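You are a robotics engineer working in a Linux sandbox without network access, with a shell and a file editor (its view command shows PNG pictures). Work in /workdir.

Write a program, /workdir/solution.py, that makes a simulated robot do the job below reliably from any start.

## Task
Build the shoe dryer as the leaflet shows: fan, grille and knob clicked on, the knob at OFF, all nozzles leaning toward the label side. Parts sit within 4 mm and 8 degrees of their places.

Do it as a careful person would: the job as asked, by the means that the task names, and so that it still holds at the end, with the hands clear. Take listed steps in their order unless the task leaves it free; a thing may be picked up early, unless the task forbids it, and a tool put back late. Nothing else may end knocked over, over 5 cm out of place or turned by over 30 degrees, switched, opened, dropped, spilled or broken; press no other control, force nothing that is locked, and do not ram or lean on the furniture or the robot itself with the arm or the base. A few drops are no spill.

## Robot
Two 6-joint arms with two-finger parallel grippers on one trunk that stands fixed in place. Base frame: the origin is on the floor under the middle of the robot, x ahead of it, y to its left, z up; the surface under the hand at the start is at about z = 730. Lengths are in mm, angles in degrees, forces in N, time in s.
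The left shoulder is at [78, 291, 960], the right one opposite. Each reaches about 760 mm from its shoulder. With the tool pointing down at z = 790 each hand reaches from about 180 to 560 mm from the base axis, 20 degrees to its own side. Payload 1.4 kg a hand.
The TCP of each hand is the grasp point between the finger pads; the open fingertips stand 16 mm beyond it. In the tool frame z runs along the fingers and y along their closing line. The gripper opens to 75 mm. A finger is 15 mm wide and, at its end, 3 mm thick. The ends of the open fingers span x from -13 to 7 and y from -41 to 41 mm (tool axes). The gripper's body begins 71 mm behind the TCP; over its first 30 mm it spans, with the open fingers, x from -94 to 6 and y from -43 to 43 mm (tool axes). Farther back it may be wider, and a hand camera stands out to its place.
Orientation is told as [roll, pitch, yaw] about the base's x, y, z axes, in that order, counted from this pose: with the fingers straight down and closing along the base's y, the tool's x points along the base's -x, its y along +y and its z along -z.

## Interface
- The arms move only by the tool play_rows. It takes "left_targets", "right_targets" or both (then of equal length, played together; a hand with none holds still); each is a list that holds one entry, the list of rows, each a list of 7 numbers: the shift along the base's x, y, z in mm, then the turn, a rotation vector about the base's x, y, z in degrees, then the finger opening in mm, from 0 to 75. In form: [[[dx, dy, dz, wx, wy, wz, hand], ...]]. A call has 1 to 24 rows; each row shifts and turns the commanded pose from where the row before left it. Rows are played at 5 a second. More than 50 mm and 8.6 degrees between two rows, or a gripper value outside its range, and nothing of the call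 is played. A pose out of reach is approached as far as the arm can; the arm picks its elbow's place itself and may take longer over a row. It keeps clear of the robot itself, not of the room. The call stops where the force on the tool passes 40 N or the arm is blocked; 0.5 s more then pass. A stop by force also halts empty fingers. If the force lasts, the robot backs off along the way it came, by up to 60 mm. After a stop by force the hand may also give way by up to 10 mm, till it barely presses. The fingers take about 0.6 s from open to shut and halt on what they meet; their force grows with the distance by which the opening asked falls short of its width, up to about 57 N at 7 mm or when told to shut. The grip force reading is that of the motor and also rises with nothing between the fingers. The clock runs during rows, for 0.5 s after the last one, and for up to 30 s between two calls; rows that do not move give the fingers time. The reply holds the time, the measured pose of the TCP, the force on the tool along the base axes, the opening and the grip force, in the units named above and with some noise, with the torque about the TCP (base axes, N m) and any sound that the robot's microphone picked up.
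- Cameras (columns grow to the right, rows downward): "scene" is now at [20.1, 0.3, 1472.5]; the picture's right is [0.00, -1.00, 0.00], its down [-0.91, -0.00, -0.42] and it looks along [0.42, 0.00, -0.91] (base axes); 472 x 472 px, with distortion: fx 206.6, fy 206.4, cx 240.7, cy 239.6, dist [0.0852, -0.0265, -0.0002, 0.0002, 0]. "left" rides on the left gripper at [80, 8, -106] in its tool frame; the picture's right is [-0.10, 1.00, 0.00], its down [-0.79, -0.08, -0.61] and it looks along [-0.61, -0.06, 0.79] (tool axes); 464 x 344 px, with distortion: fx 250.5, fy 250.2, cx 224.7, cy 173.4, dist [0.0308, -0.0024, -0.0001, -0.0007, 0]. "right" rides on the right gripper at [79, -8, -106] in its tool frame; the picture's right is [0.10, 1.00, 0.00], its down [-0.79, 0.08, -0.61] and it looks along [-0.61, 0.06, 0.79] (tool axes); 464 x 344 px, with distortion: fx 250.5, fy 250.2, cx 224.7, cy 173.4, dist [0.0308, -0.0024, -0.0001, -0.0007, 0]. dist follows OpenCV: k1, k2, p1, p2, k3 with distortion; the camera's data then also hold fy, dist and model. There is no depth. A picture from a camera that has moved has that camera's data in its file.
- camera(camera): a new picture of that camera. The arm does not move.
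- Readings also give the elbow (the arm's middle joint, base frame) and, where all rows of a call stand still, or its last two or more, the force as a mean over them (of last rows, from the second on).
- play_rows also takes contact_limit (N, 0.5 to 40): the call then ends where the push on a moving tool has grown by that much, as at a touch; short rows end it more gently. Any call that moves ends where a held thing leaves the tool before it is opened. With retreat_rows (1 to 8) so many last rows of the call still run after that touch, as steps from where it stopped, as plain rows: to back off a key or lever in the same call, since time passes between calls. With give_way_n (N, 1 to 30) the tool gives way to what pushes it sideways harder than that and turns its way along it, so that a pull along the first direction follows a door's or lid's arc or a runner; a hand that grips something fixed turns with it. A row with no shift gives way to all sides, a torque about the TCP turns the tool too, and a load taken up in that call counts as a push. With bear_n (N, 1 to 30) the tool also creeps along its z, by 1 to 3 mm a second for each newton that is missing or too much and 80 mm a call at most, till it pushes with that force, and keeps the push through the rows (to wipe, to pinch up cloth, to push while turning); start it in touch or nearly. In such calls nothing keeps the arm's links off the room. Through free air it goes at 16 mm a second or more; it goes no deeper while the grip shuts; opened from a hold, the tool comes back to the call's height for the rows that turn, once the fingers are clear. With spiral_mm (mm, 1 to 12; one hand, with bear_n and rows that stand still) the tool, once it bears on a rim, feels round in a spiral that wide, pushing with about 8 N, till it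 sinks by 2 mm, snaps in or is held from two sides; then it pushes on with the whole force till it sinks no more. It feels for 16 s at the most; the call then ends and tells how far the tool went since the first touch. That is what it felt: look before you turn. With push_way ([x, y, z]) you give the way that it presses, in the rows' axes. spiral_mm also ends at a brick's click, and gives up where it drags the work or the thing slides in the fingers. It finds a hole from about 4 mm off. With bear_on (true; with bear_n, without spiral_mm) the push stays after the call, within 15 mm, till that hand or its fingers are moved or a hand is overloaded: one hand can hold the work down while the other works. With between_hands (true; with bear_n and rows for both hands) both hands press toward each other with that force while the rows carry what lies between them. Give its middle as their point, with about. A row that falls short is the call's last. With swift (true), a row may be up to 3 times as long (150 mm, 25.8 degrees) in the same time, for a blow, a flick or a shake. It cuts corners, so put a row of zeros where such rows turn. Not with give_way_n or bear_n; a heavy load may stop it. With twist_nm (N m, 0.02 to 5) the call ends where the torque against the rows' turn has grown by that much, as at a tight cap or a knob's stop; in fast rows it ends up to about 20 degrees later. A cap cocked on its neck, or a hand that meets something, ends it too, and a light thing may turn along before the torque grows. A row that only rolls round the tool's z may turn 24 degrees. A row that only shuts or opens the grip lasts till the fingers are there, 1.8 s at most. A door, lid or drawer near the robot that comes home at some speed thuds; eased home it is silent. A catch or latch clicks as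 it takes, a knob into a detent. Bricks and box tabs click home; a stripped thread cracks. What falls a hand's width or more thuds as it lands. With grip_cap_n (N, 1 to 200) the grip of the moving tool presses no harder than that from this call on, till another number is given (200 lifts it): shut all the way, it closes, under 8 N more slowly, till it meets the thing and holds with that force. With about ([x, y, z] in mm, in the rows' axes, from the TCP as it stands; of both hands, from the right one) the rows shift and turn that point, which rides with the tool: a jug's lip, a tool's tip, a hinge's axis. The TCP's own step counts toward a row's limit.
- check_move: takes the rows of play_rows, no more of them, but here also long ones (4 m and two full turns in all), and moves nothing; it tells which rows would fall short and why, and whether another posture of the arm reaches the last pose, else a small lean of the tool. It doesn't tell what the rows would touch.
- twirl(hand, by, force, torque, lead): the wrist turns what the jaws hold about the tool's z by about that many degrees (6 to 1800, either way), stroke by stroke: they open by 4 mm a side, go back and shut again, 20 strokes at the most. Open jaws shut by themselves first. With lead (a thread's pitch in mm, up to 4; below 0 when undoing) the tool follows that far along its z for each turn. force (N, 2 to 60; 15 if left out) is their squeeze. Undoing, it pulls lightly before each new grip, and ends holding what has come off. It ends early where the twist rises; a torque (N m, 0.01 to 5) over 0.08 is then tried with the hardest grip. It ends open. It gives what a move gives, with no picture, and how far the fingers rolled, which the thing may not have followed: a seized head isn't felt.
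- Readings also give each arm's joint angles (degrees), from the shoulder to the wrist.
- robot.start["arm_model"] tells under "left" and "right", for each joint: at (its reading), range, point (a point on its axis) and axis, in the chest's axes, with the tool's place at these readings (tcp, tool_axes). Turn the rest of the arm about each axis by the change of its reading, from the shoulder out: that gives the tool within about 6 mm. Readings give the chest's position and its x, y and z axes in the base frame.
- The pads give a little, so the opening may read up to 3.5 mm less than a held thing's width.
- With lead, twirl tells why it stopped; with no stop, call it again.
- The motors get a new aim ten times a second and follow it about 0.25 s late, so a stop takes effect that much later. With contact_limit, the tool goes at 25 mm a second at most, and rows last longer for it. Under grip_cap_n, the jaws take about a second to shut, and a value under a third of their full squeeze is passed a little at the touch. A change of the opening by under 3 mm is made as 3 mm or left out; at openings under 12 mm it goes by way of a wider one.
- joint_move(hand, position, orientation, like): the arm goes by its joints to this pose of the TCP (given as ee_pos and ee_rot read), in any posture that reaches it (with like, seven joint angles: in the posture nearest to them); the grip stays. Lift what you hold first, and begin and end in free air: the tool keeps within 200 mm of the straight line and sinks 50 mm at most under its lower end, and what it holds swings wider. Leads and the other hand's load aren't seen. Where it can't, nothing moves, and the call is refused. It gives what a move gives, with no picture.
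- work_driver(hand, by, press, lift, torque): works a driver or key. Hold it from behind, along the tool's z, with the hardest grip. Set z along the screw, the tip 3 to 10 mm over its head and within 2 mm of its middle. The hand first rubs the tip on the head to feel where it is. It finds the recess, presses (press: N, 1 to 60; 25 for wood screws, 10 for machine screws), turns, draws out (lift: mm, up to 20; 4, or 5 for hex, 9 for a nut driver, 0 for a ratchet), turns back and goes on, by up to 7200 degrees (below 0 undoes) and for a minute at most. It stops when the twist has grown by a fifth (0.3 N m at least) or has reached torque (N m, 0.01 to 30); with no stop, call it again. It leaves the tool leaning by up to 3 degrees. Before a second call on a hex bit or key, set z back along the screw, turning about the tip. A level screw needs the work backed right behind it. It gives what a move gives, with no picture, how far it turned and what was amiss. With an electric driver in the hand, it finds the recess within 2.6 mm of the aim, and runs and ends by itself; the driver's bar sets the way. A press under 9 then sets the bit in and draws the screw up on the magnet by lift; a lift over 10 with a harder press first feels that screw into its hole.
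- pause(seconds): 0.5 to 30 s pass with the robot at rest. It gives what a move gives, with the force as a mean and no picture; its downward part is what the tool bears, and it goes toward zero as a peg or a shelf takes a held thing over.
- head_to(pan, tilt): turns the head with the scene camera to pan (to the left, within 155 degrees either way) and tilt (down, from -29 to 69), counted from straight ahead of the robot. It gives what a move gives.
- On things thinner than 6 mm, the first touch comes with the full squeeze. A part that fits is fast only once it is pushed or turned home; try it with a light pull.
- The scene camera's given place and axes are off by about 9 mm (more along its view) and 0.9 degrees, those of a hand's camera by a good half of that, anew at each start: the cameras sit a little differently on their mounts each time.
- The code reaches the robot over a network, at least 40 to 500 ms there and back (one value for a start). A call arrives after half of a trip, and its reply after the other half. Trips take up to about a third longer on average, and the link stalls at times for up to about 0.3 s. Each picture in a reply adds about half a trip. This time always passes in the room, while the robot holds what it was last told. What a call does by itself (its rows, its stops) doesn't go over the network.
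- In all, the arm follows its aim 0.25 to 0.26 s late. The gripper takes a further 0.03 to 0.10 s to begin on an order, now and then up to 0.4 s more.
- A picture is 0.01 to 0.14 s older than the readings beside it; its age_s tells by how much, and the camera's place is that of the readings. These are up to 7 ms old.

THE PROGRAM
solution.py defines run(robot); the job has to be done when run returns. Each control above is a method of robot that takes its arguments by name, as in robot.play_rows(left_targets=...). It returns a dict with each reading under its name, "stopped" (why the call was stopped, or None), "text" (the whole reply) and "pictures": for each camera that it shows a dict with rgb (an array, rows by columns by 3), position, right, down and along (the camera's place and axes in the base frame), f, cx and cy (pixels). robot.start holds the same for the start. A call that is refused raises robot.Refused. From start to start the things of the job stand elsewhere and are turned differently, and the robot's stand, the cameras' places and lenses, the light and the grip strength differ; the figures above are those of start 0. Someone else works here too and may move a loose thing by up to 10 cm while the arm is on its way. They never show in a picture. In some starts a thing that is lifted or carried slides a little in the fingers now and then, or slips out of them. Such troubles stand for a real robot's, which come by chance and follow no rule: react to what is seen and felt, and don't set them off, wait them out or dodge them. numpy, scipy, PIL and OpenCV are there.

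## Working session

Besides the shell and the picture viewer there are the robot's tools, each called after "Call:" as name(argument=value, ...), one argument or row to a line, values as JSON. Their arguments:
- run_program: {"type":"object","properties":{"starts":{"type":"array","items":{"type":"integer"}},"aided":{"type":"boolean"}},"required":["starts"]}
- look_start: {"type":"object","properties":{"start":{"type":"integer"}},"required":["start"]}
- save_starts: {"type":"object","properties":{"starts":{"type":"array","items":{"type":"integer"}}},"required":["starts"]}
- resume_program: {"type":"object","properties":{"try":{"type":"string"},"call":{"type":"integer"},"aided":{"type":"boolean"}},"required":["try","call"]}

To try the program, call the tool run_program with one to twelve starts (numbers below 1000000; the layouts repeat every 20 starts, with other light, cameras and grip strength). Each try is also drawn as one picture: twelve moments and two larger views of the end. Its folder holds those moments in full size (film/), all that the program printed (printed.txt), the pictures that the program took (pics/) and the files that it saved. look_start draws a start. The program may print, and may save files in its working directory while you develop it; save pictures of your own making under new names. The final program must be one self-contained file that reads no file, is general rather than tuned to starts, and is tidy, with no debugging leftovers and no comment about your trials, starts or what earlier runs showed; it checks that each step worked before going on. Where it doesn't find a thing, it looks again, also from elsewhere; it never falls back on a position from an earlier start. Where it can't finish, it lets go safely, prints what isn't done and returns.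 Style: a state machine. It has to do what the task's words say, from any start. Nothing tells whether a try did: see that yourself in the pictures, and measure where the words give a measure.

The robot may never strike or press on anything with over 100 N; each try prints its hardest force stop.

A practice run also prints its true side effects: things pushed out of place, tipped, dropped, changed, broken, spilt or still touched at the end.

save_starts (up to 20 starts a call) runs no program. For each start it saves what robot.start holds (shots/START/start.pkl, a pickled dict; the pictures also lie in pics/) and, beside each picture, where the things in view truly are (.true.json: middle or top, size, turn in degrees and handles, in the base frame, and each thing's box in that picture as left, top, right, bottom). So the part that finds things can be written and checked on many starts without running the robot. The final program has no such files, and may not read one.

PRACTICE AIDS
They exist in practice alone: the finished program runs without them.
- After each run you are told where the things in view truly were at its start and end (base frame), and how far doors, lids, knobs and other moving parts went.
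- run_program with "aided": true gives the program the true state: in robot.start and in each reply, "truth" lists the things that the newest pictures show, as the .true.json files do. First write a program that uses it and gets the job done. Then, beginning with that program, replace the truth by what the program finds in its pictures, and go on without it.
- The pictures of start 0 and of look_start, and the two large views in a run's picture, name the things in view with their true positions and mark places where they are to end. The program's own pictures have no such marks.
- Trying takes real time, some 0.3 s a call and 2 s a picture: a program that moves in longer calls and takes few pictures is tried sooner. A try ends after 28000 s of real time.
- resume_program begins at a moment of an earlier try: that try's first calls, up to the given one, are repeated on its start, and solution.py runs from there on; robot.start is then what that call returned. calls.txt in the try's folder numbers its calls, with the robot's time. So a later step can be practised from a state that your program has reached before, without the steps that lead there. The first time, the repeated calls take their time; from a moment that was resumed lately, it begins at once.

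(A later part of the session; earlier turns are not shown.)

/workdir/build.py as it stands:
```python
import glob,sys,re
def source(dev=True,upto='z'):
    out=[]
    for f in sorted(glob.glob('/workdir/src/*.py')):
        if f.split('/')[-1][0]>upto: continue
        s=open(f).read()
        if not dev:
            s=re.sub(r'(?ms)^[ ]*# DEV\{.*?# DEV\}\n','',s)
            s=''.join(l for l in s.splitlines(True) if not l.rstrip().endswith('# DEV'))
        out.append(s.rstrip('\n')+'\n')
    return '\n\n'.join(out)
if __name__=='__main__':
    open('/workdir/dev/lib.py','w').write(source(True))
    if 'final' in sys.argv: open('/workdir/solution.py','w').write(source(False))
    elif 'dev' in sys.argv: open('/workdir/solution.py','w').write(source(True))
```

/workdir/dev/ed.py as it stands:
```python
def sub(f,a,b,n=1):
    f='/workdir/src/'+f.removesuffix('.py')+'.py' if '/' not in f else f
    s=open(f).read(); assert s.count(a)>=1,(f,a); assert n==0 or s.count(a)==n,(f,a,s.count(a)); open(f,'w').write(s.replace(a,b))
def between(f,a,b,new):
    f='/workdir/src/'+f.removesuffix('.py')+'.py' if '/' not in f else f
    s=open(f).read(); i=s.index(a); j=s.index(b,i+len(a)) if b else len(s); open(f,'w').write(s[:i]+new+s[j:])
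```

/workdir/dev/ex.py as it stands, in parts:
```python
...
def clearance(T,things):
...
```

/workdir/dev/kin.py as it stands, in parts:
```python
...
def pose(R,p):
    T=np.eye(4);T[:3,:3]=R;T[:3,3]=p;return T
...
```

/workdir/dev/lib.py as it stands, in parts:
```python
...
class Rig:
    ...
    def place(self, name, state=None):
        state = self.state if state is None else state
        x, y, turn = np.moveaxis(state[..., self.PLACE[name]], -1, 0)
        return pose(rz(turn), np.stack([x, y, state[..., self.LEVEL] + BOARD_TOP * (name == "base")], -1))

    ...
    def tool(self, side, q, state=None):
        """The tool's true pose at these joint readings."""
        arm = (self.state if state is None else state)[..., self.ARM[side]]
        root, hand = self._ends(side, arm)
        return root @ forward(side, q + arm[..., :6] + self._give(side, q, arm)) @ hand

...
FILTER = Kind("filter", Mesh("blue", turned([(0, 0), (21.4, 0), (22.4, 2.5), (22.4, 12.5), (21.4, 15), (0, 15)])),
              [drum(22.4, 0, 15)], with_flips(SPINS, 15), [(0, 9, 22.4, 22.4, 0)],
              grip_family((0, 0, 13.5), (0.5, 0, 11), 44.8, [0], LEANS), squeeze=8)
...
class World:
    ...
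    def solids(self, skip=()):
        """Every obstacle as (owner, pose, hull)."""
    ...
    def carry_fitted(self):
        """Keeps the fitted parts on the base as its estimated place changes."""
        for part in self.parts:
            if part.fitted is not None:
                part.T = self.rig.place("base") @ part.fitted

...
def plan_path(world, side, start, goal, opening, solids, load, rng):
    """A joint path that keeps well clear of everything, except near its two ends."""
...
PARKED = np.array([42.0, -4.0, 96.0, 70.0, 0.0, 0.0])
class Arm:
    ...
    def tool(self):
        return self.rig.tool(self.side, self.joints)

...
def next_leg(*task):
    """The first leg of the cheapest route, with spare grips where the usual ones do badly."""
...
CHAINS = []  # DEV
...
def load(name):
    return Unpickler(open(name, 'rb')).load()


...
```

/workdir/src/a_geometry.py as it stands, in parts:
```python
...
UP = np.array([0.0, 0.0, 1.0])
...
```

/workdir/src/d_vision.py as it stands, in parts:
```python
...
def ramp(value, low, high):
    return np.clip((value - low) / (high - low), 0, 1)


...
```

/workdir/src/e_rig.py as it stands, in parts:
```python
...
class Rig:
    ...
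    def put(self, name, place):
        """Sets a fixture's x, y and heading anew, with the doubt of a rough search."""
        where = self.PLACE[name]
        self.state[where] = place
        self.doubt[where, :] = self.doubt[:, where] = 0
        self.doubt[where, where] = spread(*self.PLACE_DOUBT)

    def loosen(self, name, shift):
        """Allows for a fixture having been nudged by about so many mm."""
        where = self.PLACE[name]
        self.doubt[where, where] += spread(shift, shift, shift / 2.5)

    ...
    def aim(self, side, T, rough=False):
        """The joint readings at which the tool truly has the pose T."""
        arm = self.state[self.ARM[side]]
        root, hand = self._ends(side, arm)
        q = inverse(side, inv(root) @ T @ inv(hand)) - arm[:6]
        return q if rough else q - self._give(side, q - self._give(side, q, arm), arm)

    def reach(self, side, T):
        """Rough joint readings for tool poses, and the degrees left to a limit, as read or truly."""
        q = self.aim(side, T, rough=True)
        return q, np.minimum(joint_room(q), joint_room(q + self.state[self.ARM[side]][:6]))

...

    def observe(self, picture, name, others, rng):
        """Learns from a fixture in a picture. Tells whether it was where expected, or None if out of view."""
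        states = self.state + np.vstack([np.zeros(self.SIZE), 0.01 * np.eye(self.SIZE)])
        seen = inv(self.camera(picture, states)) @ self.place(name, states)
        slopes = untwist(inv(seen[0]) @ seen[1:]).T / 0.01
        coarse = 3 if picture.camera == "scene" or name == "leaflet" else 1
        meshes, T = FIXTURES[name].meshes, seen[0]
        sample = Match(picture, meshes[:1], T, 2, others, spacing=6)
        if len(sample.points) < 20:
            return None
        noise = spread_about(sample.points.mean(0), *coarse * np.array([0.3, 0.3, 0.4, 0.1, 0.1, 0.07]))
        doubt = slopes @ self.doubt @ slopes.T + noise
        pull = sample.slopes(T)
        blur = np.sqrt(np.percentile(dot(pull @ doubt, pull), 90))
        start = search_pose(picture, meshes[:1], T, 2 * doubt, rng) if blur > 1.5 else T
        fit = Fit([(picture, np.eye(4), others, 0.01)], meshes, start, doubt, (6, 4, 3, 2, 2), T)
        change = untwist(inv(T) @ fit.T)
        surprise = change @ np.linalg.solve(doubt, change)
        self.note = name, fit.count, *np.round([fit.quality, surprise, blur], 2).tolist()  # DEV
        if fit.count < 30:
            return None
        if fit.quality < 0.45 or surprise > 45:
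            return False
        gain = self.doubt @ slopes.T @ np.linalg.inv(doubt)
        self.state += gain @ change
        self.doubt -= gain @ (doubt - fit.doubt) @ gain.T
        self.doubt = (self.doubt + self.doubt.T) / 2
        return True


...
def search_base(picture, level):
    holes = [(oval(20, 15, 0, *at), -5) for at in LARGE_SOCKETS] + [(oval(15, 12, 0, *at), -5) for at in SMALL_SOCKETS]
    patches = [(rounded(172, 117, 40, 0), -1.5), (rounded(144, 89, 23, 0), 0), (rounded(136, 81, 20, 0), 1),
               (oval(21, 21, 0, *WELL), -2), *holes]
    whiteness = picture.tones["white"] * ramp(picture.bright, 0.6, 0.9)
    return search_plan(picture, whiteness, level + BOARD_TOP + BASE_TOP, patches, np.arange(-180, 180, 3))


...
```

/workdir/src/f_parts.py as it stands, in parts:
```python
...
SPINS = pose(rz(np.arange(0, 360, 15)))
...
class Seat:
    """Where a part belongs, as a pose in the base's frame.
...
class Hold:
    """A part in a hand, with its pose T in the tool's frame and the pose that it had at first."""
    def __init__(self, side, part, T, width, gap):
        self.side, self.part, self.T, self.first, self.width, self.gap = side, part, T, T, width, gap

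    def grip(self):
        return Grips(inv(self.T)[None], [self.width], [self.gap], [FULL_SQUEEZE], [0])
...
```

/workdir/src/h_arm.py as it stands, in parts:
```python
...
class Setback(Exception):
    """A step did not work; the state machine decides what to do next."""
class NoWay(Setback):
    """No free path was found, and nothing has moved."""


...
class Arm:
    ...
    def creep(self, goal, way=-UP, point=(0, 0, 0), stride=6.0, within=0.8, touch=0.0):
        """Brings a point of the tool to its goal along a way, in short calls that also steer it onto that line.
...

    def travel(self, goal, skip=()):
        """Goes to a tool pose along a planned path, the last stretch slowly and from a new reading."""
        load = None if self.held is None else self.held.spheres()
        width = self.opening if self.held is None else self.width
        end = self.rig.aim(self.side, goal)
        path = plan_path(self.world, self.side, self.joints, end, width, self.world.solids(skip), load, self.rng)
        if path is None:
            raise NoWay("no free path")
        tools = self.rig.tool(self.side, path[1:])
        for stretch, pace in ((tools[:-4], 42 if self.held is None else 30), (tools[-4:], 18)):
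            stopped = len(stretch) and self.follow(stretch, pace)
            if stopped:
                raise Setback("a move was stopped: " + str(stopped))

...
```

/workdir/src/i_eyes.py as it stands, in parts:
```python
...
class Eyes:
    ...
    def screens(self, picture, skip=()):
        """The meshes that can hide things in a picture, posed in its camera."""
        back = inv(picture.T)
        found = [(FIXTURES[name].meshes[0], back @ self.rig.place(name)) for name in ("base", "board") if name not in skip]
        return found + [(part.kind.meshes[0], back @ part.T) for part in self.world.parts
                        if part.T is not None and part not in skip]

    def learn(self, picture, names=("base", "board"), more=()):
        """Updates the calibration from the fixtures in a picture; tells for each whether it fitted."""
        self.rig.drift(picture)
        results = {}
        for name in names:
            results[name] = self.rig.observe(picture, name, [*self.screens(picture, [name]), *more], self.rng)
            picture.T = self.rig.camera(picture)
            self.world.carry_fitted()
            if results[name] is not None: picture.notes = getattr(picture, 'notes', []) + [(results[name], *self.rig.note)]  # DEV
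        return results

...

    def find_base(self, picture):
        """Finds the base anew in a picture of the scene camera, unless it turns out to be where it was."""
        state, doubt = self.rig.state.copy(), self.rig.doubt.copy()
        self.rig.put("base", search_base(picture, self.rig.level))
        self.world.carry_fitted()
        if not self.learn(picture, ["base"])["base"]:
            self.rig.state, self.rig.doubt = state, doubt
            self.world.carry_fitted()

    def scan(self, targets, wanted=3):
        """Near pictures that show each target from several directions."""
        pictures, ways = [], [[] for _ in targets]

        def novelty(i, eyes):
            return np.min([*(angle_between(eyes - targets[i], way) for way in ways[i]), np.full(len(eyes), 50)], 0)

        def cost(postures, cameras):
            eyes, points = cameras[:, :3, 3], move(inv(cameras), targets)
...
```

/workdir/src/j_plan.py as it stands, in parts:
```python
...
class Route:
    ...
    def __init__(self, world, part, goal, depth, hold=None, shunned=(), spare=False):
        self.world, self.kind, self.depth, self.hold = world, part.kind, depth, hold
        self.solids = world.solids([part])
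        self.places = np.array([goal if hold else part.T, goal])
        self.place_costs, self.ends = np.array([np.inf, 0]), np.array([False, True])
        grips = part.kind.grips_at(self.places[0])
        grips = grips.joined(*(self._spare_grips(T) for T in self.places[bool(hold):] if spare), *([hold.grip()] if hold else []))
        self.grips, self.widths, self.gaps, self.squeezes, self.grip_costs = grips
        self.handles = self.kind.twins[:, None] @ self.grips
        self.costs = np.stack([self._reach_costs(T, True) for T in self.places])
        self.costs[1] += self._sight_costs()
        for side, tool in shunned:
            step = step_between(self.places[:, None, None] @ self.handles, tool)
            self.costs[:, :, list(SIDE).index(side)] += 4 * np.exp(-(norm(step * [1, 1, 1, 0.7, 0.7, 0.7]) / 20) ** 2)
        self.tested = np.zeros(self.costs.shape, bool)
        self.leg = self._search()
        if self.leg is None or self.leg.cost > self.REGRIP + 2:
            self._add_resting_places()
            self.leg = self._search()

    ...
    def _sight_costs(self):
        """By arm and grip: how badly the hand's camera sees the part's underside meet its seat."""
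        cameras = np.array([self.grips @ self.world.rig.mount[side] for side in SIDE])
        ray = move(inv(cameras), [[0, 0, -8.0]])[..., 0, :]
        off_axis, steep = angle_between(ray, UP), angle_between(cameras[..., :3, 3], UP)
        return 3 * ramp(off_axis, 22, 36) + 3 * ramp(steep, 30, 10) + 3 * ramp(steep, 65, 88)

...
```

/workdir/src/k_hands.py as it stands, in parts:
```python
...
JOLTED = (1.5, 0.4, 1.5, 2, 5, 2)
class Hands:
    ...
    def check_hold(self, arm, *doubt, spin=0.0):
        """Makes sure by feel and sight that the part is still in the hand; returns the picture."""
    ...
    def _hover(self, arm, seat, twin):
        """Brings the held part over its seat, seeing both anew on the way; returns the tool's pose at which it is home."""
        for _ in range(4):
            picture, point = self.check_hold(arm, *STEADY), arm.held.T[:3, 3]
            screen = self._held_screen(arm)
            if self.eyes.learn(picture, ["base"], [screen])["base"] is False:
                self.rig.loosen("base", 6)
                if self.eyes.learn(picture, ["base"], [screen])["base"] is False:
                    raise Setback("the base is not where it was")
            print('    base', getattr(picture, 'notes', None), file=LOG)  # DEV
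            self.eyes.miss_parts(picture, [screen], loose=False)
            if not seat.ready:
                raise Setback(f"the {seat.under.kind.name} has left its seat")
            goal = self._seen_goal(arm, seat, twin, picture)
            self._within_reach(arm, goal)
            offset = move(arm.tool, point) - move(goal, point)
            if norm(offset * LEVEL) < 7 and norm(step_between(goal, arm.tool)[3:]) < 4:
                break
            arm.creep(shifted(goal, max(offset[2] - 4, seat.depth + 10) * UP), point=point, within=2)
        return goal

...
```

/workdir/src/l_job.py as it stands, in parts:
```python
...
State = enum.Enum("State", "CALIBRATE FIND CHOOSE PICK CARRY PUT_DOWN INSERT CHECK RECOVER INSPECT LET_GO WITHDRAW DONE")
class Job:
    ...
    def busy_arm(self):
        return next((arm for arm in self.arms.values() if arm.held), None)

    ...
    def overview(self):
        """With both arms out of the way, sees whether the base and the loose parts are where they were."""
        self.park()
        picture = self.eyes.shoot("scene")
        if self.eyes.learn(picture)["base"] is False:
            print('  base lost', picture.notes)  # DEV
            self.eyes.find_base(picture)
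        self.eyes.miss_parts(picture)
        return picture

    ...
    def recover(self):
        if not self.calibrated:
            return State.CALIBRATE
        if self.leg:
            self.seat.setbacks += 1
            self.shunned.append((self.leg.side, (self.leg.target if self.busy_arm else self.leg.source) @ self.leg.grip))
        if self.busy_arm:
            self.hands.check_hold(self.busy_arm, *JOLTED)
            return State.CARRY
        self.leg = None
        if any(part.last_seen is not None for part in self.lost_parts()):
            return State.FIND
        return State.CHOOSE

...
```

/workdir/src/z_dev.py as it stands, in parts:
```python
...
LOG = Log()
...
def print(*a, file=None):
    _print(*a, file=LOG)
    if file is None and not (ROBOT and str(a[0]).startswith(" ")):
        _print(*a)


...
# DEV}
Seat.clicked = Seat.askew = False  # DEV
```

```bash
cd /workdir; cp -r src /tmp/src_047; cat > /tmp/e1.py <<'EOF'
from ed import *
sub('j_plan.py', """        return 3 * ramp(off_axis, 22, 36) + 3 * ramp(steep, 30, 10) + 3 * ramp(steep, 65, 88)""",
"""        flat = len(self.kind.alike) >= len(SPINS)
        return 3 * ramp(off_axis, 22, 36) + (10 if flat else 3) * ramp(steep, 30, 10) + 3 * ramp(steep, 65, 88)""")
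sub('j_plan.py', """        self.costs[1] += self._sight_costs()
""", """        self.costs[1] += self._sight_costs()
        self.costs[1, ..., -1] += 9 * hold.setbacks if hold else 0
""")
sub('f_parts.py', """        self.side, self.part, self.T, self.first, self.width, self.gap = side, part, T, T, width, gap
""", """        self.side, self.part, self.T, self.first, self.width, self.gap = side, part, T, T, width, gap
        self.setbacks = 0
""")
sub('l_job.py', """        if self.busy_arm:
            self.hands.check_hold(self.busy_arm, *JOLTED)
            return State.CARRY""", """        if self.busy_arm:
            self.busy_arm.held.setbacks += 1
            self.hands.check_hold(self.busy_arm, *JOLTED)
            return State.CARRY""")
sub('l_job.py', "self.eyes.find_base(picture)", "self.eyes.refind_base(picture)")
sub('k_hands.py', """            if self.eyes.learn(picture, ["base"], [screen])["base"] is False:
                self.rig.loosen("base", 6)
                if self.eyes.learn(picture, ["base"], [screen])["base"] is False:
                    raise Setback("the base is not where it was")
""", """            if self.eyes.learn(picture, ["base"], [screen])["base"] is False and not self.eyes.refind_base(picture, [screen]):
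                raise Setback("the base is not where it was")
""")
between('i_eyes.py', "    def find_base(self, picture):", "    def scan(", '''    def refind_base(self, picture, more=()):
        """Seeks the base anywhere in a picture of the scene, or near its place in one of a hand; tells whether it was found."""
        state, doubt, anywhere = self.rig.state.copy(), self.rig.doubt.copy(), picture.camera == "scene"
        if anywhere:
            self.rig.put("base", search_base(picture, self.rig.level))
        else:
            self.rig.loosen("base", 6)
        self.world.carry_fitted()
        found = self.learn(picture, ["base"], more, 0.45 if anywhere else 0.65)["base"]
        if not found:
            self.rig.state, self.rig.doubt = state, doubt
            self.world.carry_fitted()
        return found

''')
sub('i_eyes.py', 'def learn(self, picture, names=("base", "board"), more=()):', 'def learn(self, picture, names=("base", "board"), more=(), least=0.45):')
sub('i_eyes.py', '[*self.screens(picture, [name]), *more], self.rng)\n            picture.T', '[*self.screens(picture, [name]), *more], self.rng, least)\n            picture.T')
sub('e_rig.py', 'def observe(self, picture, name, others, rng):', 'def observe(self, picture, name, others, rng, least):')
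sub('e_rig.py', 'Tells whether it was where expected, or None if out of view.', 'Tells whether it fits at least so well, or None if out of view.')
sub('e_rig.py', 'if fit.quality < 0.45 or surprise > 45:', 'if fit.quality < least or surprise > 45:')
sub('h_arm.py', """        end = self.rig.aim(self.side, goal)
        path = plan_path(self.world, self.side, self.joints, end, width, self.world.solids(skip), load, self.rng)
""", """        solids = self.world.solids(skip)
        if self.held is None:
            self._back_out(solids)
        path = plan_path(self.world, self.side, self.joints, self.rig.aim(self.side, goal), width, solids, load, self.rng)
""")
sub('h_arm.py', """    def travel(self, goal, skip=()):""", '''    def _back_out(self, solids):
        """Draws fingers that are still close beside something straight back from it."""
        tools = self.tool @ pose(p=np.outer(np.arange(0, 61, 5), -UP))
        gaps = self.world.clearance(self.side, tools, self.opening, solids)
        free = np.minimum.accumulate((gaps > gaps[0] - 1.5) & (self.rig.reach(self.side, tools)[1] > -1))
        best = np.where(free, np.minimum(gaps, 10), -np.inf).argmax()
        if gaps[0] < 5 and gaps[best] > gaps[0] + 3:
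            print('    back out', gaps.round(), best, file=LOG)  # DEV
            self.creep(tools[best], -tools[0, :3, 2], within=3)

    def travel(self, goal, skip=()):''')
sub('h_arm.py', '"""No free path was found, and nothing has moved."""', '"""No free path was found."""')
sub('z_dev.py', "Seat.clicked = Seat.askew = False  # DEV", "Seat.clicked = Seat.askew = Hold.setbacks = False  # DEV")
EOF
cd dev; PYTHONPATH=. python3 /tmp/e1.py; cd ..; grep -n "\.observe(\|travel(.*,\|find_base" src/*.py | grep -v "def " | cut -c1-170; python3 build.py dev; cd dev; python3 t22.py 0 1 2 3 4 5 6 8 16 > /tmp/t22_after.txt 2>&1; diff <(cut -c1-40 /tmp/t22_before.txt) <(cut -c1-40 /tmp/t22_after.txt)
```

```text
src/h_arm.py:125:            self.travel(self.rig.tool(self.side, goal))
src/i_eyes.py:51:            results[name] = self.rig.observe(picture, name, [*self.screens(picture, [name]), *more], self.rng, least)
src/k_hands.py:116:        arm.travel(shifted(target, LIFT * UP) @ inv(hold.T))
src/k_hands.py:174:            if self.eyes.learn(picture, ["base"], [screen])["base"] is False and not self.eyes.refind_base(picture, [screen]):
src/k_hands.py:257:        arm.travel(shifted(target, (seat.depth + LIFT) * UP) @ inv(arm.held.T))
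src/l_job.py:65:            self.eyes.refind_base(picture)
```

```bash
cd /workdir; cat > /tmp/e1.py <<'EOF'
from ed import *
sub('h_arm.py', "    def travel(self, goal, skip=()):", "    def travel(self, goal):")
sub('h_arm.py', "        solids = self.world.solids(skip)\n        if self.held is None:", "        solids = self.world.solids()\n        if self.held is None:")
EOF
cd dev; PYTHONPATH=. python3 /tmp/e1.py; cd ..; python3 build.py dev; cat dev/resume.txt; cat > dev/t78.py <<'EOF'
import lib
from lib import *
job=lib.load('/workdir/runs/047_start56/state1257.pkl');w=job.world;arm=job.arms['left'];got=[]
arm.creep=lambda goal,*a,**k: got.append(goal)
arm._back_out(w.solids());print('back out to',[g[:3,3].round() for g in got],'from',arm.tool[:3,3].round())
q=job.rig.aim('left',got[0])
print([None if p is None else len(p) for p in [plan_path(w,'left',q,PARKED,arm.opening,w.solids(),None,np.random.default_rng(k)) for k in range(3)]])
job=lib.load('/workdir/runs/047_start56/state245.pkl');seat=job.seats[1];p=next(p for p in job.world.parts if p.kind is FILTER)
leg=next_leg(job.world,p,job.rig.place('base')@seat.T,seat.depth,None,());print(CHAINS)
job=lib.load('/workdir/runs/047_start56/state459.pkl');seat=job.seats[1];h=job.busy_arm.held
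for h.setbacks in (0,1):
    leg=next_leg(job.world,h.part,job.rig.place('base')@seat.T,seat.depth,h,());print(CHAINS)
EOF
cd dev; python3 t78.py
```

```text
back out to [array([485.,  96., 946.])] from [485.  89. 911.]
[59, 59, 59]
[(9.4, [('left', [218.0, 256.0, 738.0], 13), ('left', [284.0, 130.0, 741.0], 30), ('left', [284.0, 130.0, 741.0], 0), ('left', [401.0, 52.0, 801.0], 0)])]
[(9.1, [('left', [401.0, 53.0, 801.0], 34), ('left', [264.0, 390.0, 741.0], 34), ('left', [264.0, 390.0, 741.0], 0), ('left', [401.0, 53.0, 801.0], 0)])]
[(9.1, [('left', [401.0, 53.0, 801.0], 34), ('left', [264.0, 390.0, 741.0], 34), ('left', [264.0, 390.0, 741.0], 0), ('left', [401.0, 53.0, 801.0], 0)])]
```

Call:
run_program(
  starts=[40,41,43,48,76,42],
)

```text
start 40: the program ran to its end; ended at 3568 s after 2775 calls; force stops 0; side effects: none; picture: runs/049_start40/film.png
truly, at the start (base frame, mm): white dryer base middle [485.0, 70.0, 775.0], turned -90.0 degrees; blue air filter middle [329.0, 187.0, 747.0], turned 31.0 degrees; short air tube middle [584.0, 349.0, 777.0], turned 21.0 degrees; small orange nozzle middle [466.0, 314.0, 751.0], turned 99.0 degrees; short air tube middle [515.0, -158.0, 777.0], turned -166.0 degrees; small orange nozzle middle [456.0, -195.0, 771.0], turned 33.0 degrees; long air tube middle [585.0, 289.0, 805.0], turned 147.0 degrees; large orange nozzle middle [405.0, 446.0, 780.0], turned 26.0 degrees; long air tube middle [335.0, -451.0, 747.0], turned 174.0 degrees; large orange nozzle middle [439.0, -402.0, 744.0], turned 0.0 degrees; black fan rotor middle [293.0, 305.0, 754.0], turned 167.0 degrees; grey fan grille middle [261.0, -37.0, 747.0], turned 94.0 degrees; black timer knob middle [333.0, -117.0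, 748.0], turned -92.0 degrees; brown work board middle [430.0, 70.0, 744.0], turned -90.0 degrees
truly, at the end (base frame, mm): white dryer base middle [490.0, 68.0, 775.0], turned -90.0 degrees; blue air filter middle [453.0, 101.0, 807.0], turned 81.0 degrees; short air tube middle [451.0, 177.0, 821.0], turned -90.0 degrees; small orange nozzle middle [441.0, 176.0, 876.0], turned -87.0 degrees; short air tube middle [450.0, -40.0, 821.0], turned -90.0 degrees; small orange nozzle middle [440.0, -41.0, 876.0], turned -90.0 degrees; long air tube middle [534.0, 123.0, 849.0], turned 89.0 degrees; large orange nozzle middle [517.0, 124.0, 940.0], turned -92.0 degrees; long air tube middle [535.0, 12.0, 849.0], turned 89.0 degrees; large orange nozzle middle [518.0, 12.0, 940.0], turned -90.0 degrees; grey fan grille middle [452.0, 100.0, 810.0], turned 175.0 degrees; black timer knob middle [448.0, 24.0, 809.0], turned -90.0 degrees
INSERT: the grille does not go in
INSERT: the grille does not go in
INSERT: the grille does not go in
INSERT: the grille does not go in
INSERT: the part has shifted too far in the fingers
CARRY: there is no way on with the grille in this grip
PICK: the small nozzle is not where it was

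start 41: the program ran to its end; ended at 1604 s after 1097 calls; force stops 0; side effects: none; picture: runs/049_start41/film.png
truly, at the start (base frame, mm): white dryer base middle [437.0, 34.0, 775.0], turned -91.0 degrees; blue air filter middle [220.0, 190.0, 746.0], turned -83.0 degrees; short air tube middle [456.0, 327.0, 777.0], turned 87.0 degrees; small orange nozzle middle [367.0, 299.0, 775.0], turned -20.0 degrees; short air tube middle [446.0, -212.0, 777.0], turned -90.0 degrees; small orange nozzle middle [380.0, -172.0, 771.0], turned -66.0 degrees; long air tube middle [532.0, 382.0, 805.0], turned 24.0 degrees; large orange nozzle middle [422.0, 443.0, 780.0], turned 105.0 degrees; long air tube middle [510.0, -333.0, 805.0], turned -111.0 degrees; large orange nozzle middle [412.0, -295.0, 780.0], turned -168.0 degrees; black fan rotor middle [250.0, 393.0, 754.0], turned -83.0 degrees; grey fan grille middle [224.0, -14.0, 749.0], turned -123.0 degrees; black timer knob middle [316.0, -140.0, 748.0], turned 76.0 degrees; brown work board middle [382.0, 35.0, 744.0], turned -91.0 degrees
truly, at the end (base frame, mm): white dryer base middle [437.0, 34.0, 775.0], turned -91.0 degrees; blue air filter middle [400.0, 66.0, 807.0], turned 169.0 degrees; short air tube middle [400.0, 143.0, 821.0], turned 88.0 degrees; small orange nozzle middle [391.0, 144.0, 876.0], turned -92.0 degrees; short air tube middle [396.0, -73.0, 821.0], turned -91.0 degrees; small orange nozzle middle [386.0, -72.0, 876.0], turned -91.0 degrees; long air tube middle [484.0, 88.0, 849.0], turned 90.0 degrees; large orange nozzle middle [468.0, 88.0, 940.0], turned -91.0 degrees; long air tube middle [482.0, -21.0, 849.0], turned -91.0 degrees; large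 orange nozzle middle [465.0, -21.0, 940.0], turned -91.0 degrees; grey fan grille middle [400.0, 67.0, 810.0], turned -27.0 degrees; black timer knob middle [394.0, -9.0, 809.0], turned -90.0 degrees
PICK: the knob is not where it was
PICK: the small nozzle is not where it was

start 43: the program ran to its end; ended at 1752 s after 1094 calls; force stops 0; side effects: none; picture: runs/049_start43/film.png
truly, at the start (base frame, mm): white dryer base middle [544.0, -44.0, 775.0], turned -96.0 degrees; blue air filter middle [324.0, 174.0, 747.0], turned -16.0 degrees; short air tube middle [624.0, 261.0, 777.0], turned 171.0 degrees; small orange nozzle middle [493.0, 238.0, 771.0], turned -94.0 degrees; short air tube middle [543.0, -283.0, 777.0], turned -34.0 degrees; small orange nozzle middle [417.0, -262.0, 775.0], turned -91.0 degrees; long air tube middle [624.0, 194.0, 805.0], turned -156.0 degrees; large orange nozzle middle [493.0, 324.0, 780.0], turned -86.0 degrees; long air tube middle [382.0, -417.0, 805.0], turned -124.0 degrees; large orange nozzle middle [469.0, -389.0, 756.0], turned -18.0 degrees; black fan rotor middle [343.0, 306.0, 754.0], turned 55.0 degrees; grey fan grille middle [355.0, -56.0, 749.0], turned -2.0 degrees; black timer knob middle [345.0, -186.0, 748.0], turned -83.0 degrees; brown work board middle [466.0, -33.0, 744.0], turned -91.0 degrees
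truly, at the end (base frame, mm): white dryer base middle [544.0, -44.0, 775.0], turned -96.0 degrees; blue air filter middle [509.0, -8.0, 807.0], turned -23.0 degrees; short air tube middle [515.0, 67.0, 821.0], turned 91.0 degrees; small orange nozzle middle [506.0, 68.0, 876.0], turned -93.0 degrees; short air tube middle [493.0, -148.0, 821.0], turned 85.0 degrees; small orange nozzle middle [484.0, -146.0, 876.0], turned -96.0 degrees; long air tube middle [596.0, 6.0, 849.0], turned -96.0 degrees; large orange nozzle middle [580.0, 9.0, 940.0], turned -97.0 degrees; long air tube middle [584.0, -103.0, 849.0], turned -96.0 degrees; large orange nozzle middle [568.0, -101.0, 940.0], turned -96.0 degrees; grey fan grille middle [510.0, -9.0, 810.0], turned 16.0 degrees; black timer knob middle [498.0, -84.0, 809.0], turned -98.0 degrees
PICK: the fan is not where it was
INSERT: a move was stopped: stopped in row 7 (left hand): the held thing left the tool; the commanded pose is now the measured one
RECOVER: the large nozzle has slipped out

start 48: the program ran to its end; ended at 2022 s after 1354 calls; force stops 0; side effects: none; picture: runs/049_start48/film.png
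truly, at the start (base frame, mm): white dryer base middle [546.0, -88.0, 775.0], turned -2.0 degrees; blue air filter middle [337.0, 104.0, 747.0], turned -119.0 degrees; short air tube middle [618.0, 182.0, 777.0], turned 126.0 degrees; small orange nozzle middle [407.0, 139.0, 771.0], turned 93.0 degrees; short air tube middle [636.0, -281.0, 777.0], turned -56.0 degrees; small orange nozzle middle [416.0, -287.0, 771.0], turned 110.0 degrees; long air tube middle [672.0, 298.0, 795.0], turned -54.0 degrees; large orange nozzle middle [447.0, 251.0, 780.0], turned -144.0 degrees; long air tube middle [353.0, -377.0, 805.0], turned -98.0 degrees; large orange nozzle middle [479.0, -372.0, 780.0], turned -125.0 degrees; black fan rotor middle [446.0, 364.0, 754.0], turned 133.0 degrees; grey fan grille middle [320.0, -112.0, 749.0], turned 78.0 degrees; black timer knob middle [368.0, -208.0, 748.0], turned -162.0 degrees; brown work board middle [485.0, -52.0, 744.0], turned -91.0 degrees
truly, at the end (base frame, mm): white dryer base middle [546.0, -88.0, 775.0], turned -2.0 degrees; short air tube middle [437.0, -124.0, 821.0], turned 177.0 degrees; small orange nozzle middle [436.0, -134.0, 876.0], turned 0.0 degrees; short air tube middle [653.0, -132.0, 821.0], turned 1.0 degrees; small orange nozzle middle [653.0, -142.0, 876.0], turned -2.0 degrees; long air tube middle [492.0, -41.0, 849.0], turned 177.0 degrees; large orange nozzle middle [491.0, -58.0, 940.0], turned -3.0 degrees; long air tube middle [603.0, -45.0, 849.0], turned 0.0 degrees; large orange nozzle middle [603.0, -62.0, 940.0], turned -1.0 degrees; grey fan grille middle [513.0, -124.0, 810.0], turned 134.0 degrees; black timer knob middle [589.0, -131.0, 809.0], turned -4.0 degrees
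INSERT: the base is not where it was
PICK: the large nozzle is not where it was
PUT_DOWN: the large nozzle is not where it was

start 76: the program ran to its end; ended at 1710 s after 1047 calls; force stops 0; side effects: none; picture: runs/049_start76/film.png
truly, at the start (base frame, mm): white dryer base middle [435.0, 20.0, 775.0], turned -90.0 degrees; blue air filter middle [211.0, 257.0, 745.0], turned -43.0 degrees; short air tube middle [473.0, 281.0, 777.0], turned 91.0 degrees; small orange nozzle middle [295.0, 198.0, 771.0], turned -52.0 degrees; short air tube middle [598.0, -298.0, 743.0], turned 94.0 degrees; small orange nozzle middle [426.0, -227.0, 771.0], turned -177.0 degrees; long air tube middle [514.0, 400.0, 805.0], turned 11.0 degrees; large orange nozzle middle [314.0, 313.0, 763.0], turned 153.0 degrees; long air tube middle [465.0, -480.0, 746.0], turned -176.0 degrees; large orange nozzle middle [292.0, -285.0, 757.0], turned -36.0 degrees; black fan rotor middle [399.0, 294.0, 754.0], turned -32.0 degrees; grey fan grille middle [210.0, -77.0, 747.0], turned 157.0 degrees; black timer knob middle [252.0, -161.0, 748.0], turned 140.0 degrees; brown work board middle [380.0, 20.0, 744.0], turned -90.0 degrees
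truly, at the end (base frame, mm): white dryer base middle [435.0, 20.0, 775.0], turned -90.0 degrees; blue air filter middle [396.0, 52.0, 807.0], turned -86.0 degrees; short air tube middle [473.0, 281.0, 777.0], turned 91.0 degrees; small orange nozzle middle [295.0, 198.0, 771.0], turned -52.0 degrees; short air tube middle [598.0, -298.0, 743.0], turned 94.0 degrees; small orange nozzle middle [426.0, -227.0, 771.0], turned -177.0 degrees; long air tube middle [514.0, 400.0, 805.0], turned 11.0 degrees; large orange nozzle middle [314.0, 314.0, 762.0], turned 153.0 degrees; long air tube middle [465.0, -480.0, 746.0], turned -176.0 degrees; large orange nozzle middle [292.0, -285.0, 757.0], turned -36.0 degrees; grey fan grille middle [397.0, 52.0, 810.0], turned 68.0 degrees; black timer knob middle [252.0, -161.0, 748.0], turned 140.0 degrees
INSERT: the hand met something
CHOOSE: the hand met something
PICK: the grille is not where it was
Not done: a filter is not fitted.
Not done: a knob is not fitted.
Not done: a grille is not fitted.
Not done: a long tube is not fitted.
Not done: a long tube is not fitted.
Not done: a short tube is not fitted.
Not done: a short tube is not fitted.
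Not done: a small nozzle is not fitted.
Not done: a small nozzle is not fitted.
Not done: a large nozzle is not fitted.
Not done: a large nozzle is not fitted.

start 42: the program ran to its end; ended at 3000 s after 1912 calls; force stops 0; side effects: none; picture: runs/049_start42/film.png
truly, at the start (base frame, mm): white dryer base middle [449.0, 84.0, 775.0], turned 73.0 degrees; blue air filter middle [265.0, -126.0, 747.0], turned 61.0 degrees; short air tube middle [447.0, 337.0, 777.0], turned -154.0 degrees; small orange nozzle middle [299.0, 313.0, 771.0], turned -18.0 degrees; short air tube middle [599.0, -188.0, 743.0], turned -99.0 degrees; small orange nozzle middle [405.0, -185.0, 771.0], turned -16.0 degrees; long air tube middle [562.0, 342.0, 795.0], turned -153.0 degrees; large orange nozzle middle [417.0, 432.0, 780.0], turned -105.0 degrees; long air tube middle [327.0, -444.0, 747.0], turned -2.0 degrees; large orange nozzle middle [479.0, -251.0, 780.0], turned 72.0 degrees; black fan rotor middle [211.0, 104.0, 752.0], turned -7.0 degrees; grey fan grille middle [239.0, 21.0, 749.0], turned 105.0 degrees; black timer knob middle [280.0, -57.0, 748.0], turned -140.0 degrees; brown work board middle [380.0, 70.0, 744.0], turned -90.0 degrees
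truly, at the end (base frame, mm): white dryer base middle [450.0, 84.0, 775.0], turned 73.0 degrees; blue air filter middle [477.0, 42.0, 807.0], turned 83.0 degrees; short air tube middle [521.0, 175.0, 821.0], turned -107.0 degrees; small orange nozzle middle [530.0, 172.0, 876.0], turned 72.0 degrees; short air tube middle [457.0, -31.0, 821.0], turned 74.0 degrees; small orange nozzle middle [466.0, -35.0, 876.0], turned 73.0 degrees; long air tube middle [423.0, 150.0, 849.0], turned -107.0 degrees; large orange nozzle middle [438.0, 146.0, 940.0], turned 73.0 degrees; long air tube middle [391.0, 45.0, 849.0], turned 73.0 degrees; large orange nozzle middle [406.0, 39.0, 940.0], turned 72.0 degrees; grey fan grille middle [477.0, 42.0, 810.0], turned 46.0 degrees; black timer knob middle [503.0, 114.0, 809.0], turned 74.0 degrees
PICK: the fan is not where it was
PICK: the knob is not where it was
CHECK: the long tube has not stayed in its seat
```

```bash
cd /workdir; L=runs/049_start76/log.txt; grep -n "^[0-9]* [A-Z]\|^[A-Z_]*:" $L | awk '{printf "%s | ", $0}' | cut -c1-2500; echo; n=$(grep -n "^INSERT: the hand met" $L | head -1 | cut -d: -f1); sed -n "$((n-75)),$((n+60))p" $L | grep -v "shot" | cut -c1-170
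```

```text
1:0 CALIBRATE 0.0 | 2:62 FIND 98.6 | 17:141 CHOOSE 253.3 | 19:142 PICK 253.3 | 36:158 CARRY 301.0 | 38:158 INSERT 301.0 | 99:209 CHECK 362.1 | 100:209 CHOOSE 362.1 | 102:212 PICK 366.7 | 123:232 CARRY 389.4 | 125:232 PUT_DOWN 389.4 | 148:256 CHOOSE 419.6 | 150:259 PICK 425.8 | 168:276 CARRY 446.8 | 170:276 INSERT 446.8 | 211:311 CHECK 486.2 | 216:312 CHOOSE 486.2 | 218:315 PICK 491.1 | 237:333 CARRY 513.5 | 239:333 INSERT 513.5 | 421:INSERT: the hand met something | 422:486 RECOVER 718.8 | 423:486 CHOOSE 718.8 | 429:CHOOSE: the hand met something | 430:491 RECOVER 724.0 | 431:491 CHOOSE 724.0 | 441:501 PICK 736.1 | 458:PICK: the grille is not where it was | 459:519 RECOVER 757.4 | 460:519 FIND 757.4 | 468:547 FIND 809.6 | 472:598 FIND 896.2 | 476:643 CHOOSE 980.1 | 477:644 FIND 980.1 | 481:648 FIND 987.4 | 485:702 FIND 1081.1 | 489:753 CHOOSE 1176.7 | 490:754 FIND 1176.7 | 494:758 FIND 1186.9 | 498:812 FIND 1276.1 | 502:859 CHOOSE 1361.4 | 503:860 FIND 1361.4 | 507:864 FIND 1372.5 | 511:911 FIND 1455.5 | 515:956 CHOOSE 1542.3 | 516:957 FIND 1542.3 | 520:961 FIND 1551.9 | 524:1005 FIND 1627.5 | 528:1046 CHOOSE 1704.5 | 529:1047 LET_GO 1704.5 | 530:1047 WITHDRAW 1704.5 | 

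      order 3.1 [ 3.9 -0.7 -3. ] [ 4.6 -2.6  2.6] [-1.9  0.1  4.1] 
      order 2.6 [ 2.5 -0.4 -3. ] [-1.4  0.6  0.3] [-4.4 -0.1  1.8] 
      order 0.3 [ 0.  0. -5.] [-2.7  0.9 -0.5] [ 0.  -0.4  5.5] 
      order -0.5 [ 0.  0. -9.] [-3.   0.9 -1.4] [-0.4 -0.1  9.3] 
      order -1.4 [  0.   0. -13.] [-2.8  0.6 -2.5] [-2.2 -0.7 14.1] 
      order -2.5 [  0.   0. -17.] [-3.9  0.5 -3.6] [ 2.2  0.8 18.4] 
      order -3.6 [  0.   0. -21.] [-3.8 -0.  -4.5] [ 0.3  0.  22. ] 
      order -4.5 [  0.   0. -25.] [-5.  -1.3 -6.6] [-1.4  0.  25.3] 
      order -6.6 [  0.   0. -29.] [ -7.8  -2.2 -12.2] [-3.7 -2.4 29.8] 
      order -12.2 [  0.   0. -33.] [ -7.4  -2.7 -12.9] [-4.1 -2.2 34.8] 
   try (180, 1.8) False [ -7.4  -2.7 -12.9] 33.0
      order -12.9 [ -0.   -0.  -26.6] [ -7.3  -1.3 -11.7] [-4.5 -2.7 28.8] 
      order -11.7 [ -0.   -0.  -20.2] [-3.9  0.1 -4.8] [-2.4 -1.6 22.9] snap
      order -10.2 [ -0.   -0.  -13.8] [-3.7  0.8 -3.6] [-2.6 -2.8 16.5] 
      order -8.7 [-0.  -0.  -7.4] [-4.3  2.5 -1.8] [-6.8 -3.6 10.4] pop
      order -7.2 [-0. -0. -1.] [-4.2  3.7  0.9] [ 1.1 -0.7  2.7] 
      order 5.9 [0 0 0] [-4.4  3.3  2.2] [ 3.2  1.5 -1.1] 
      order 10.9 [0 0 0] [-3.8  2.3  4.5] [ 0.3  0.4 -1.1] 
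      order 15.9 [0 0 0] [-2.4  0.7  9.4] [-0.7  0.2 -0.9] 
      order 20.9 [0 0 0] [-1.   0.6 14.7] [-1.  -0.2 -0.7] 
      order 25.9 [0 0 0] [ 0.2  0.7 19.7] [-0.6  0.3 -0.2] 
      order 30.9 [0 0 0] [ 1.1 -0.2 24.5] [-1.1  0.9 -0.5] 
      order 35.9 [0 0 0] [ 1.4  0.5 30. ] [ 0.9  0.8 -0.3] 
      order 40.9 [0 0 0] [-0.2 -0.5 35.2] [-0.2  0.4 -0.5] 
    hold [(60, 63)] [ 0.1 -0.  -0.  -0.  -0.1 -0. ] 0.02
    base [(True, 'base', 169, 1.0, 1.73, 1.53)]
    seen 172 0.99 [ 0.1 -0.1  0.3 -0.   0.   0. ]
      creep 12.5 [-3.2  4.1  0. ] [-6.4  0.2  0. ] 5.4 [-2.8 -1.1 -0.3]
      creep 10.0 [-3.2  2.4  0. ] [-0.1  1.  -0.1] 0.0 [-1.7 -1.1  0.6]
      creep 2.9 [-0.7 -0.1  0. ] [ 0.2  0.2 -0.1] 0.0 [0.3 0.2 0.1]
      order 18.4 [0 0 0] [-0.1  0.  18.5] [ 0.3 -0.5  0.6] 
      order 14.4 [0 0 0] [-0.5 -0.1 15.1] [-0.1 -0.4  0.1] 
      order 11.1 [0 0 0] [-1.5 -0.8  9. ] [-2.5 -1.6  1.2] 
      order 14.1 [0 0 0] [ 0.3  0.1 11. ] [-2.7  0.2  0.3] 
    seen 169 0.98 [-1.   1.   0.7  0.   0.1  0.1]
    servo [ 1.4 -1.  10.6]
      order 13.7 [0 0 0] [ 1.1 -0.5 10.6] [-2.6 -1.6  0.1] 
      order 13.7 [0 0 0] [ 0.6 -0.1 10.7] [ 1.6  0.9 -0.5] 
      order 13.7 [0 0 0] [ 0.5 -0.1 10.7] [-0.1  0.7 -0.6] 
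      order 13.7 [0 0 0] [ 0.2  0.3 10.7] [1.1 0.7 0.4] 
    seen 170 0.99 [-1.2  1.9  0.6  0.1  0.   0.2]
    servo [ 0.4 -0.6 10.8]
      order 13.8 [0 0 0] [-0.5  0.2 10.7] [1.4 1.5 1.3] 
      order 13.8 [0 0 0] [-0.5  0.2 10.6] [ 1.6  0.  -0.2] 
      order 13.8 [0 0 0] [-0.4  0.  10.6] [1.3 1.  0. ] 
    seen 170 0.99 [-1.1  1.9  0.7  0.1  0.   0.2]
    servo [-0.5  0.  10.5]
      order 10.7 [0 0 0] [-0.4  0.   9.3] [0.7 0.4 0.6] 
      order 7.7 [0 0 0] [0.1 0.8 7.3] [ 0.8 -0.2  0.1] 
      order 4.7 [0 0 0] [0.  0.6 4.8] [ 0.7  0.4 -0.3] 
      order 1.7 [0 0 0] [0.  0.5 4.3] [ 1.  -0.3  2.6] 
      order 4.3 [-0.5 -3.  -2. ] [ 0.7 -2.4  2.6] [-1.3  0.9  4. ] 
      order 2.6 [-0.6 -4.  -3. ] [ 0.8 -3.2  1.9] [1.1 1.7 4.7] 
      order 1.9 [-0.4 -2.5 -3. ] [ 0.5 -0.3 -0. ] [2.6 3.7 4.8] 
      order -0.0 [ 0.  0. -5.] [ 0.8  0.9 -0.6] [-5.2 -1.7  6.2] 
      order -0.6 [ 0.  0. -9.] [-0.   1.5 -1.6] [0.9 0.  9.1] 
      order -1.6 [  0.   0. -13.] [-0.5  1.2 -2.7] [ 1.6  0.5 12.7] 
      order -2.7 [  0.   0. -17.] [-0.8  1.1 -3.9] [-1.  -0.7 18.2] 
      order -3.9 [  0.   0. -21.] [-0.3 -0.  -4.8] [-0.5 -0.1 23.2] 
      order -4.8 [  0.   0. -25.] [-2.6 -0.6 -7. ] [ 1.9  1.6 25.3] 
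      order -7.0 [  0.   0. -29.] [ -3.6  -2.2 -12.2] [ 0.   0.8 28.7] 
      order -12.2 [  0.   0. -33.] [ -3.9  -2.6 -13.3] [-2.9 -1.2 34.4] snap
   try (90, 1.8) True [ -3.9  -2.6 -13.3] 33.0
      order -13.3 [ -0.   -0.  -26.6] [ -3.7  -2.  -12.3] [-0.9 -0.1 27.5] 
      order -12.3 [ -0.   -0.  -20.2] [-2.1  0.  -6.2] [ 1.3  0.4 23.3] 
      order -10.8 [ -0.   -0.  -13.8] [-1.1  1.8 -3.9] [ 0.7  0.3 17.2] 
      order -9.3 [-0.  -0.  -7.4] [-0.2  1.4 -2.4] [-1.6  0.  10.1] 
      order -7.8 [-0. -0. -1.] [-0.5  3.  -0. ] [2.4 1.1 2.6] 
      creep 38.0 [-1.2 -0.8 -0.1] [-0.3  0.4  0. ] 4.3 [2.3 1.7 2. ]
      creep 36.4 [-1.6  0.4  0.7] [-0.4  0.7 -0.3] 9.8 [2.9 1.7 0.1]
      creep 35.9 [0.4 2.6 1.3] [ 0. -0. -0.] 14.5 [-0.1  0.3 -1.5]
INSERT: the hand met something
486 RECOVER 718.8
486 CHOOSE 718.8
    back out [ 0.  0.  0.  0.  2.  4.  8. 13. 17. 21. 25. 30. 34.] 7
      creep 35.0 [ 0. -0.  0.] [0. 0. 0.] 5.7 [-0.6 -0.6  0.7]
      creep 34.7 [-0.   0.5  0.2] [-0.  -0.   0.1] 9.8 [-0.3  0.8 -0.8]
      creep 32.8 [-0.4  1.5  1. ] [ 0.3 -0.1  0.2] 13.2 [-0.9  1.3 -0.9]
      creep 30.2 [-0.3  1.3  0.8] [ 0.6 -0.2  0.1] 14.9 [ 0.1  1.  -1.1]
CHOOSE: the hand met something
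491 RECOVER 724.0
491 CHOOSE 724.0
    back out [ 0.  0.  0.  1.  3.  8. 12. 16. 21. 25. 29. 34. 38.] 6
      creep 30.0 [-0. -0.  0.] [0. 0. 0.] 5.2 [-1.5 -0.7 -0.1]
      creep 29.2 [-0.6  1.5  1. ] [ 0.2 -0.1  0.1] 9.2 [-0.9  0.4 -0.6]
      creep 27.2 [-0.3  1.3  0.8] [ 0.2 -0.   0.1] 0.0 [-2.7 -0.1 -0.4]
      creep 21.8 [ 0.3  0.  -0.1] [ 0.5  0.  -0. ] 0.0 [-0.2  0.6 -0.9]
      creep 15.2 [ 0.6 -0.7 -0.5] [ 0.6 -0.2  0. ] 0.0 [-0.2 -1.  -0.2]
      creep 7.4 [ 0.7  0.3 -0.1] [ 0.7 -0.5  0. ] 0.0 [-0.5  0.  -0.2]
      creep 2.1 [0.3 1.3 0.6] [ 0.4  0.1 -0.4] 0.0 [ 0.7  0.6 -1. ]
   grille [(0.9, [('left', [396.0, 51.0, 802.0], 1), ('left', [397.0, 51.0, 801.0], 0)])]
501 PICK 736.1
    refit grille True 82 0.71 [ 0.6 -1.  -0.3  0.1 -0.5  0.1] -0.19
      creep 5.1 [-1.6 -2.9 -0. ] [ 0.1 -0.6 -0.4] 2.4 [0.  0.3 0.1]
      creep 2.4 [-1.2 -0.3  0. ] [ 0.2 -0.5 -0.2] 0.0 [-1.   0.8  0.2]
      creep 31.9 [ 0.2 -0.1 -0. ] [ 0.1 -0.7 -0.2] 0.0 [1.1 1.1 1.4]
      creep 24.8 [-0.  -0.1 -0. ] [ 0.2 -0.5 -0.2] 0.0 [1.2 0.2 0. ]
      creep 16.6 [-0.6  0.6  0. ] [ 0.2 -0.5 -0.2] 0.0 [ 1.  -0.1  0.6]
      creep 7.7 [ 0.6 -0.4 -0. ] [ 0.1 -0.6 -0.2] 0.0 [-0.8 -0.1  0.5]
      creep 1.0 [-0.8  0.6  0. ] [ 0.2 -0.6 -0.2] -1.5 [ 1.2 -0.4 -0.1]
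    refit grille False 101 0.34 [ 0.2  0.1 -0.2  0.3  0.2  0. ] -0.16
      creep 38.0 [ 0.5  0.  -0. ] [0. 0. 0.] 4.5 [ 0.4  0.5 -0.5]
      creep 32.5 [ 0.5 -0.7 -0. ] [-0.1 -0.2 -0. ] 0.0 [-0.1 -0.7 -1.7]
      creep 24.3 [ 0.8 -0.9 -0. ] [-0.3 -0.5 -0. ] 0.0 [ 5.  -3.7 -0.7]
      creep 12.6 [-0.8  0.9  0. ] [-0.1 -0.2 -0. ] 0.0 [-0.4 -0.4 -0.9]
      creep 3.7 [ 0.2 -0.9 -0. ] [-0.3 -0.5 -0. ] 0.0 [ 0.   0.3 -0.5]
PICK: the grille is not where it was
519 RECOVER 757.4
519 FIND 757.4
  gone filter scene 1.0 0.03
  targets [[397, 50, 811], [397, 50, 809], [425, 55, 812], [550, -630, 742]]
    in seat filter 0.0 [-0.4  1.   0.8  0.1 -0.  -4.2]
    in seat grille 0.75 [-0.2 -0.1 -0.   0.1 -0.1  3.9]
   seated grille [ 0.1 -0.2 -0. ] [0.1 0.1 0. ]
    filter [] None
547 FIND 809.6
  targets [[600, 239, 751], [290, -381, 751], [460, 419, 751], [600, -381, 751], [460, -381, 751], [460, -201, 751]]
    in seat filter 0.0 [0. 0. 0. 0. 0. 0.]
    filter [] None
598 FIND 896.2
  targets [[460, -201, 751], [290, -381, 751], [460, 239, 751], [290, 419, 751], [600, 239, 751], [460, 419, 751]]
    in seat filter 0.0 [0. 0. 0. 0. 0. 0.]
    filter [] None
643 CHOOSE 980.1
644 FIND 980.1
  targets []
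    in seat filter 0.0 [0. 0. 0. 0. 0. 0.]
    filter [] None
648 FIND 987.4
```

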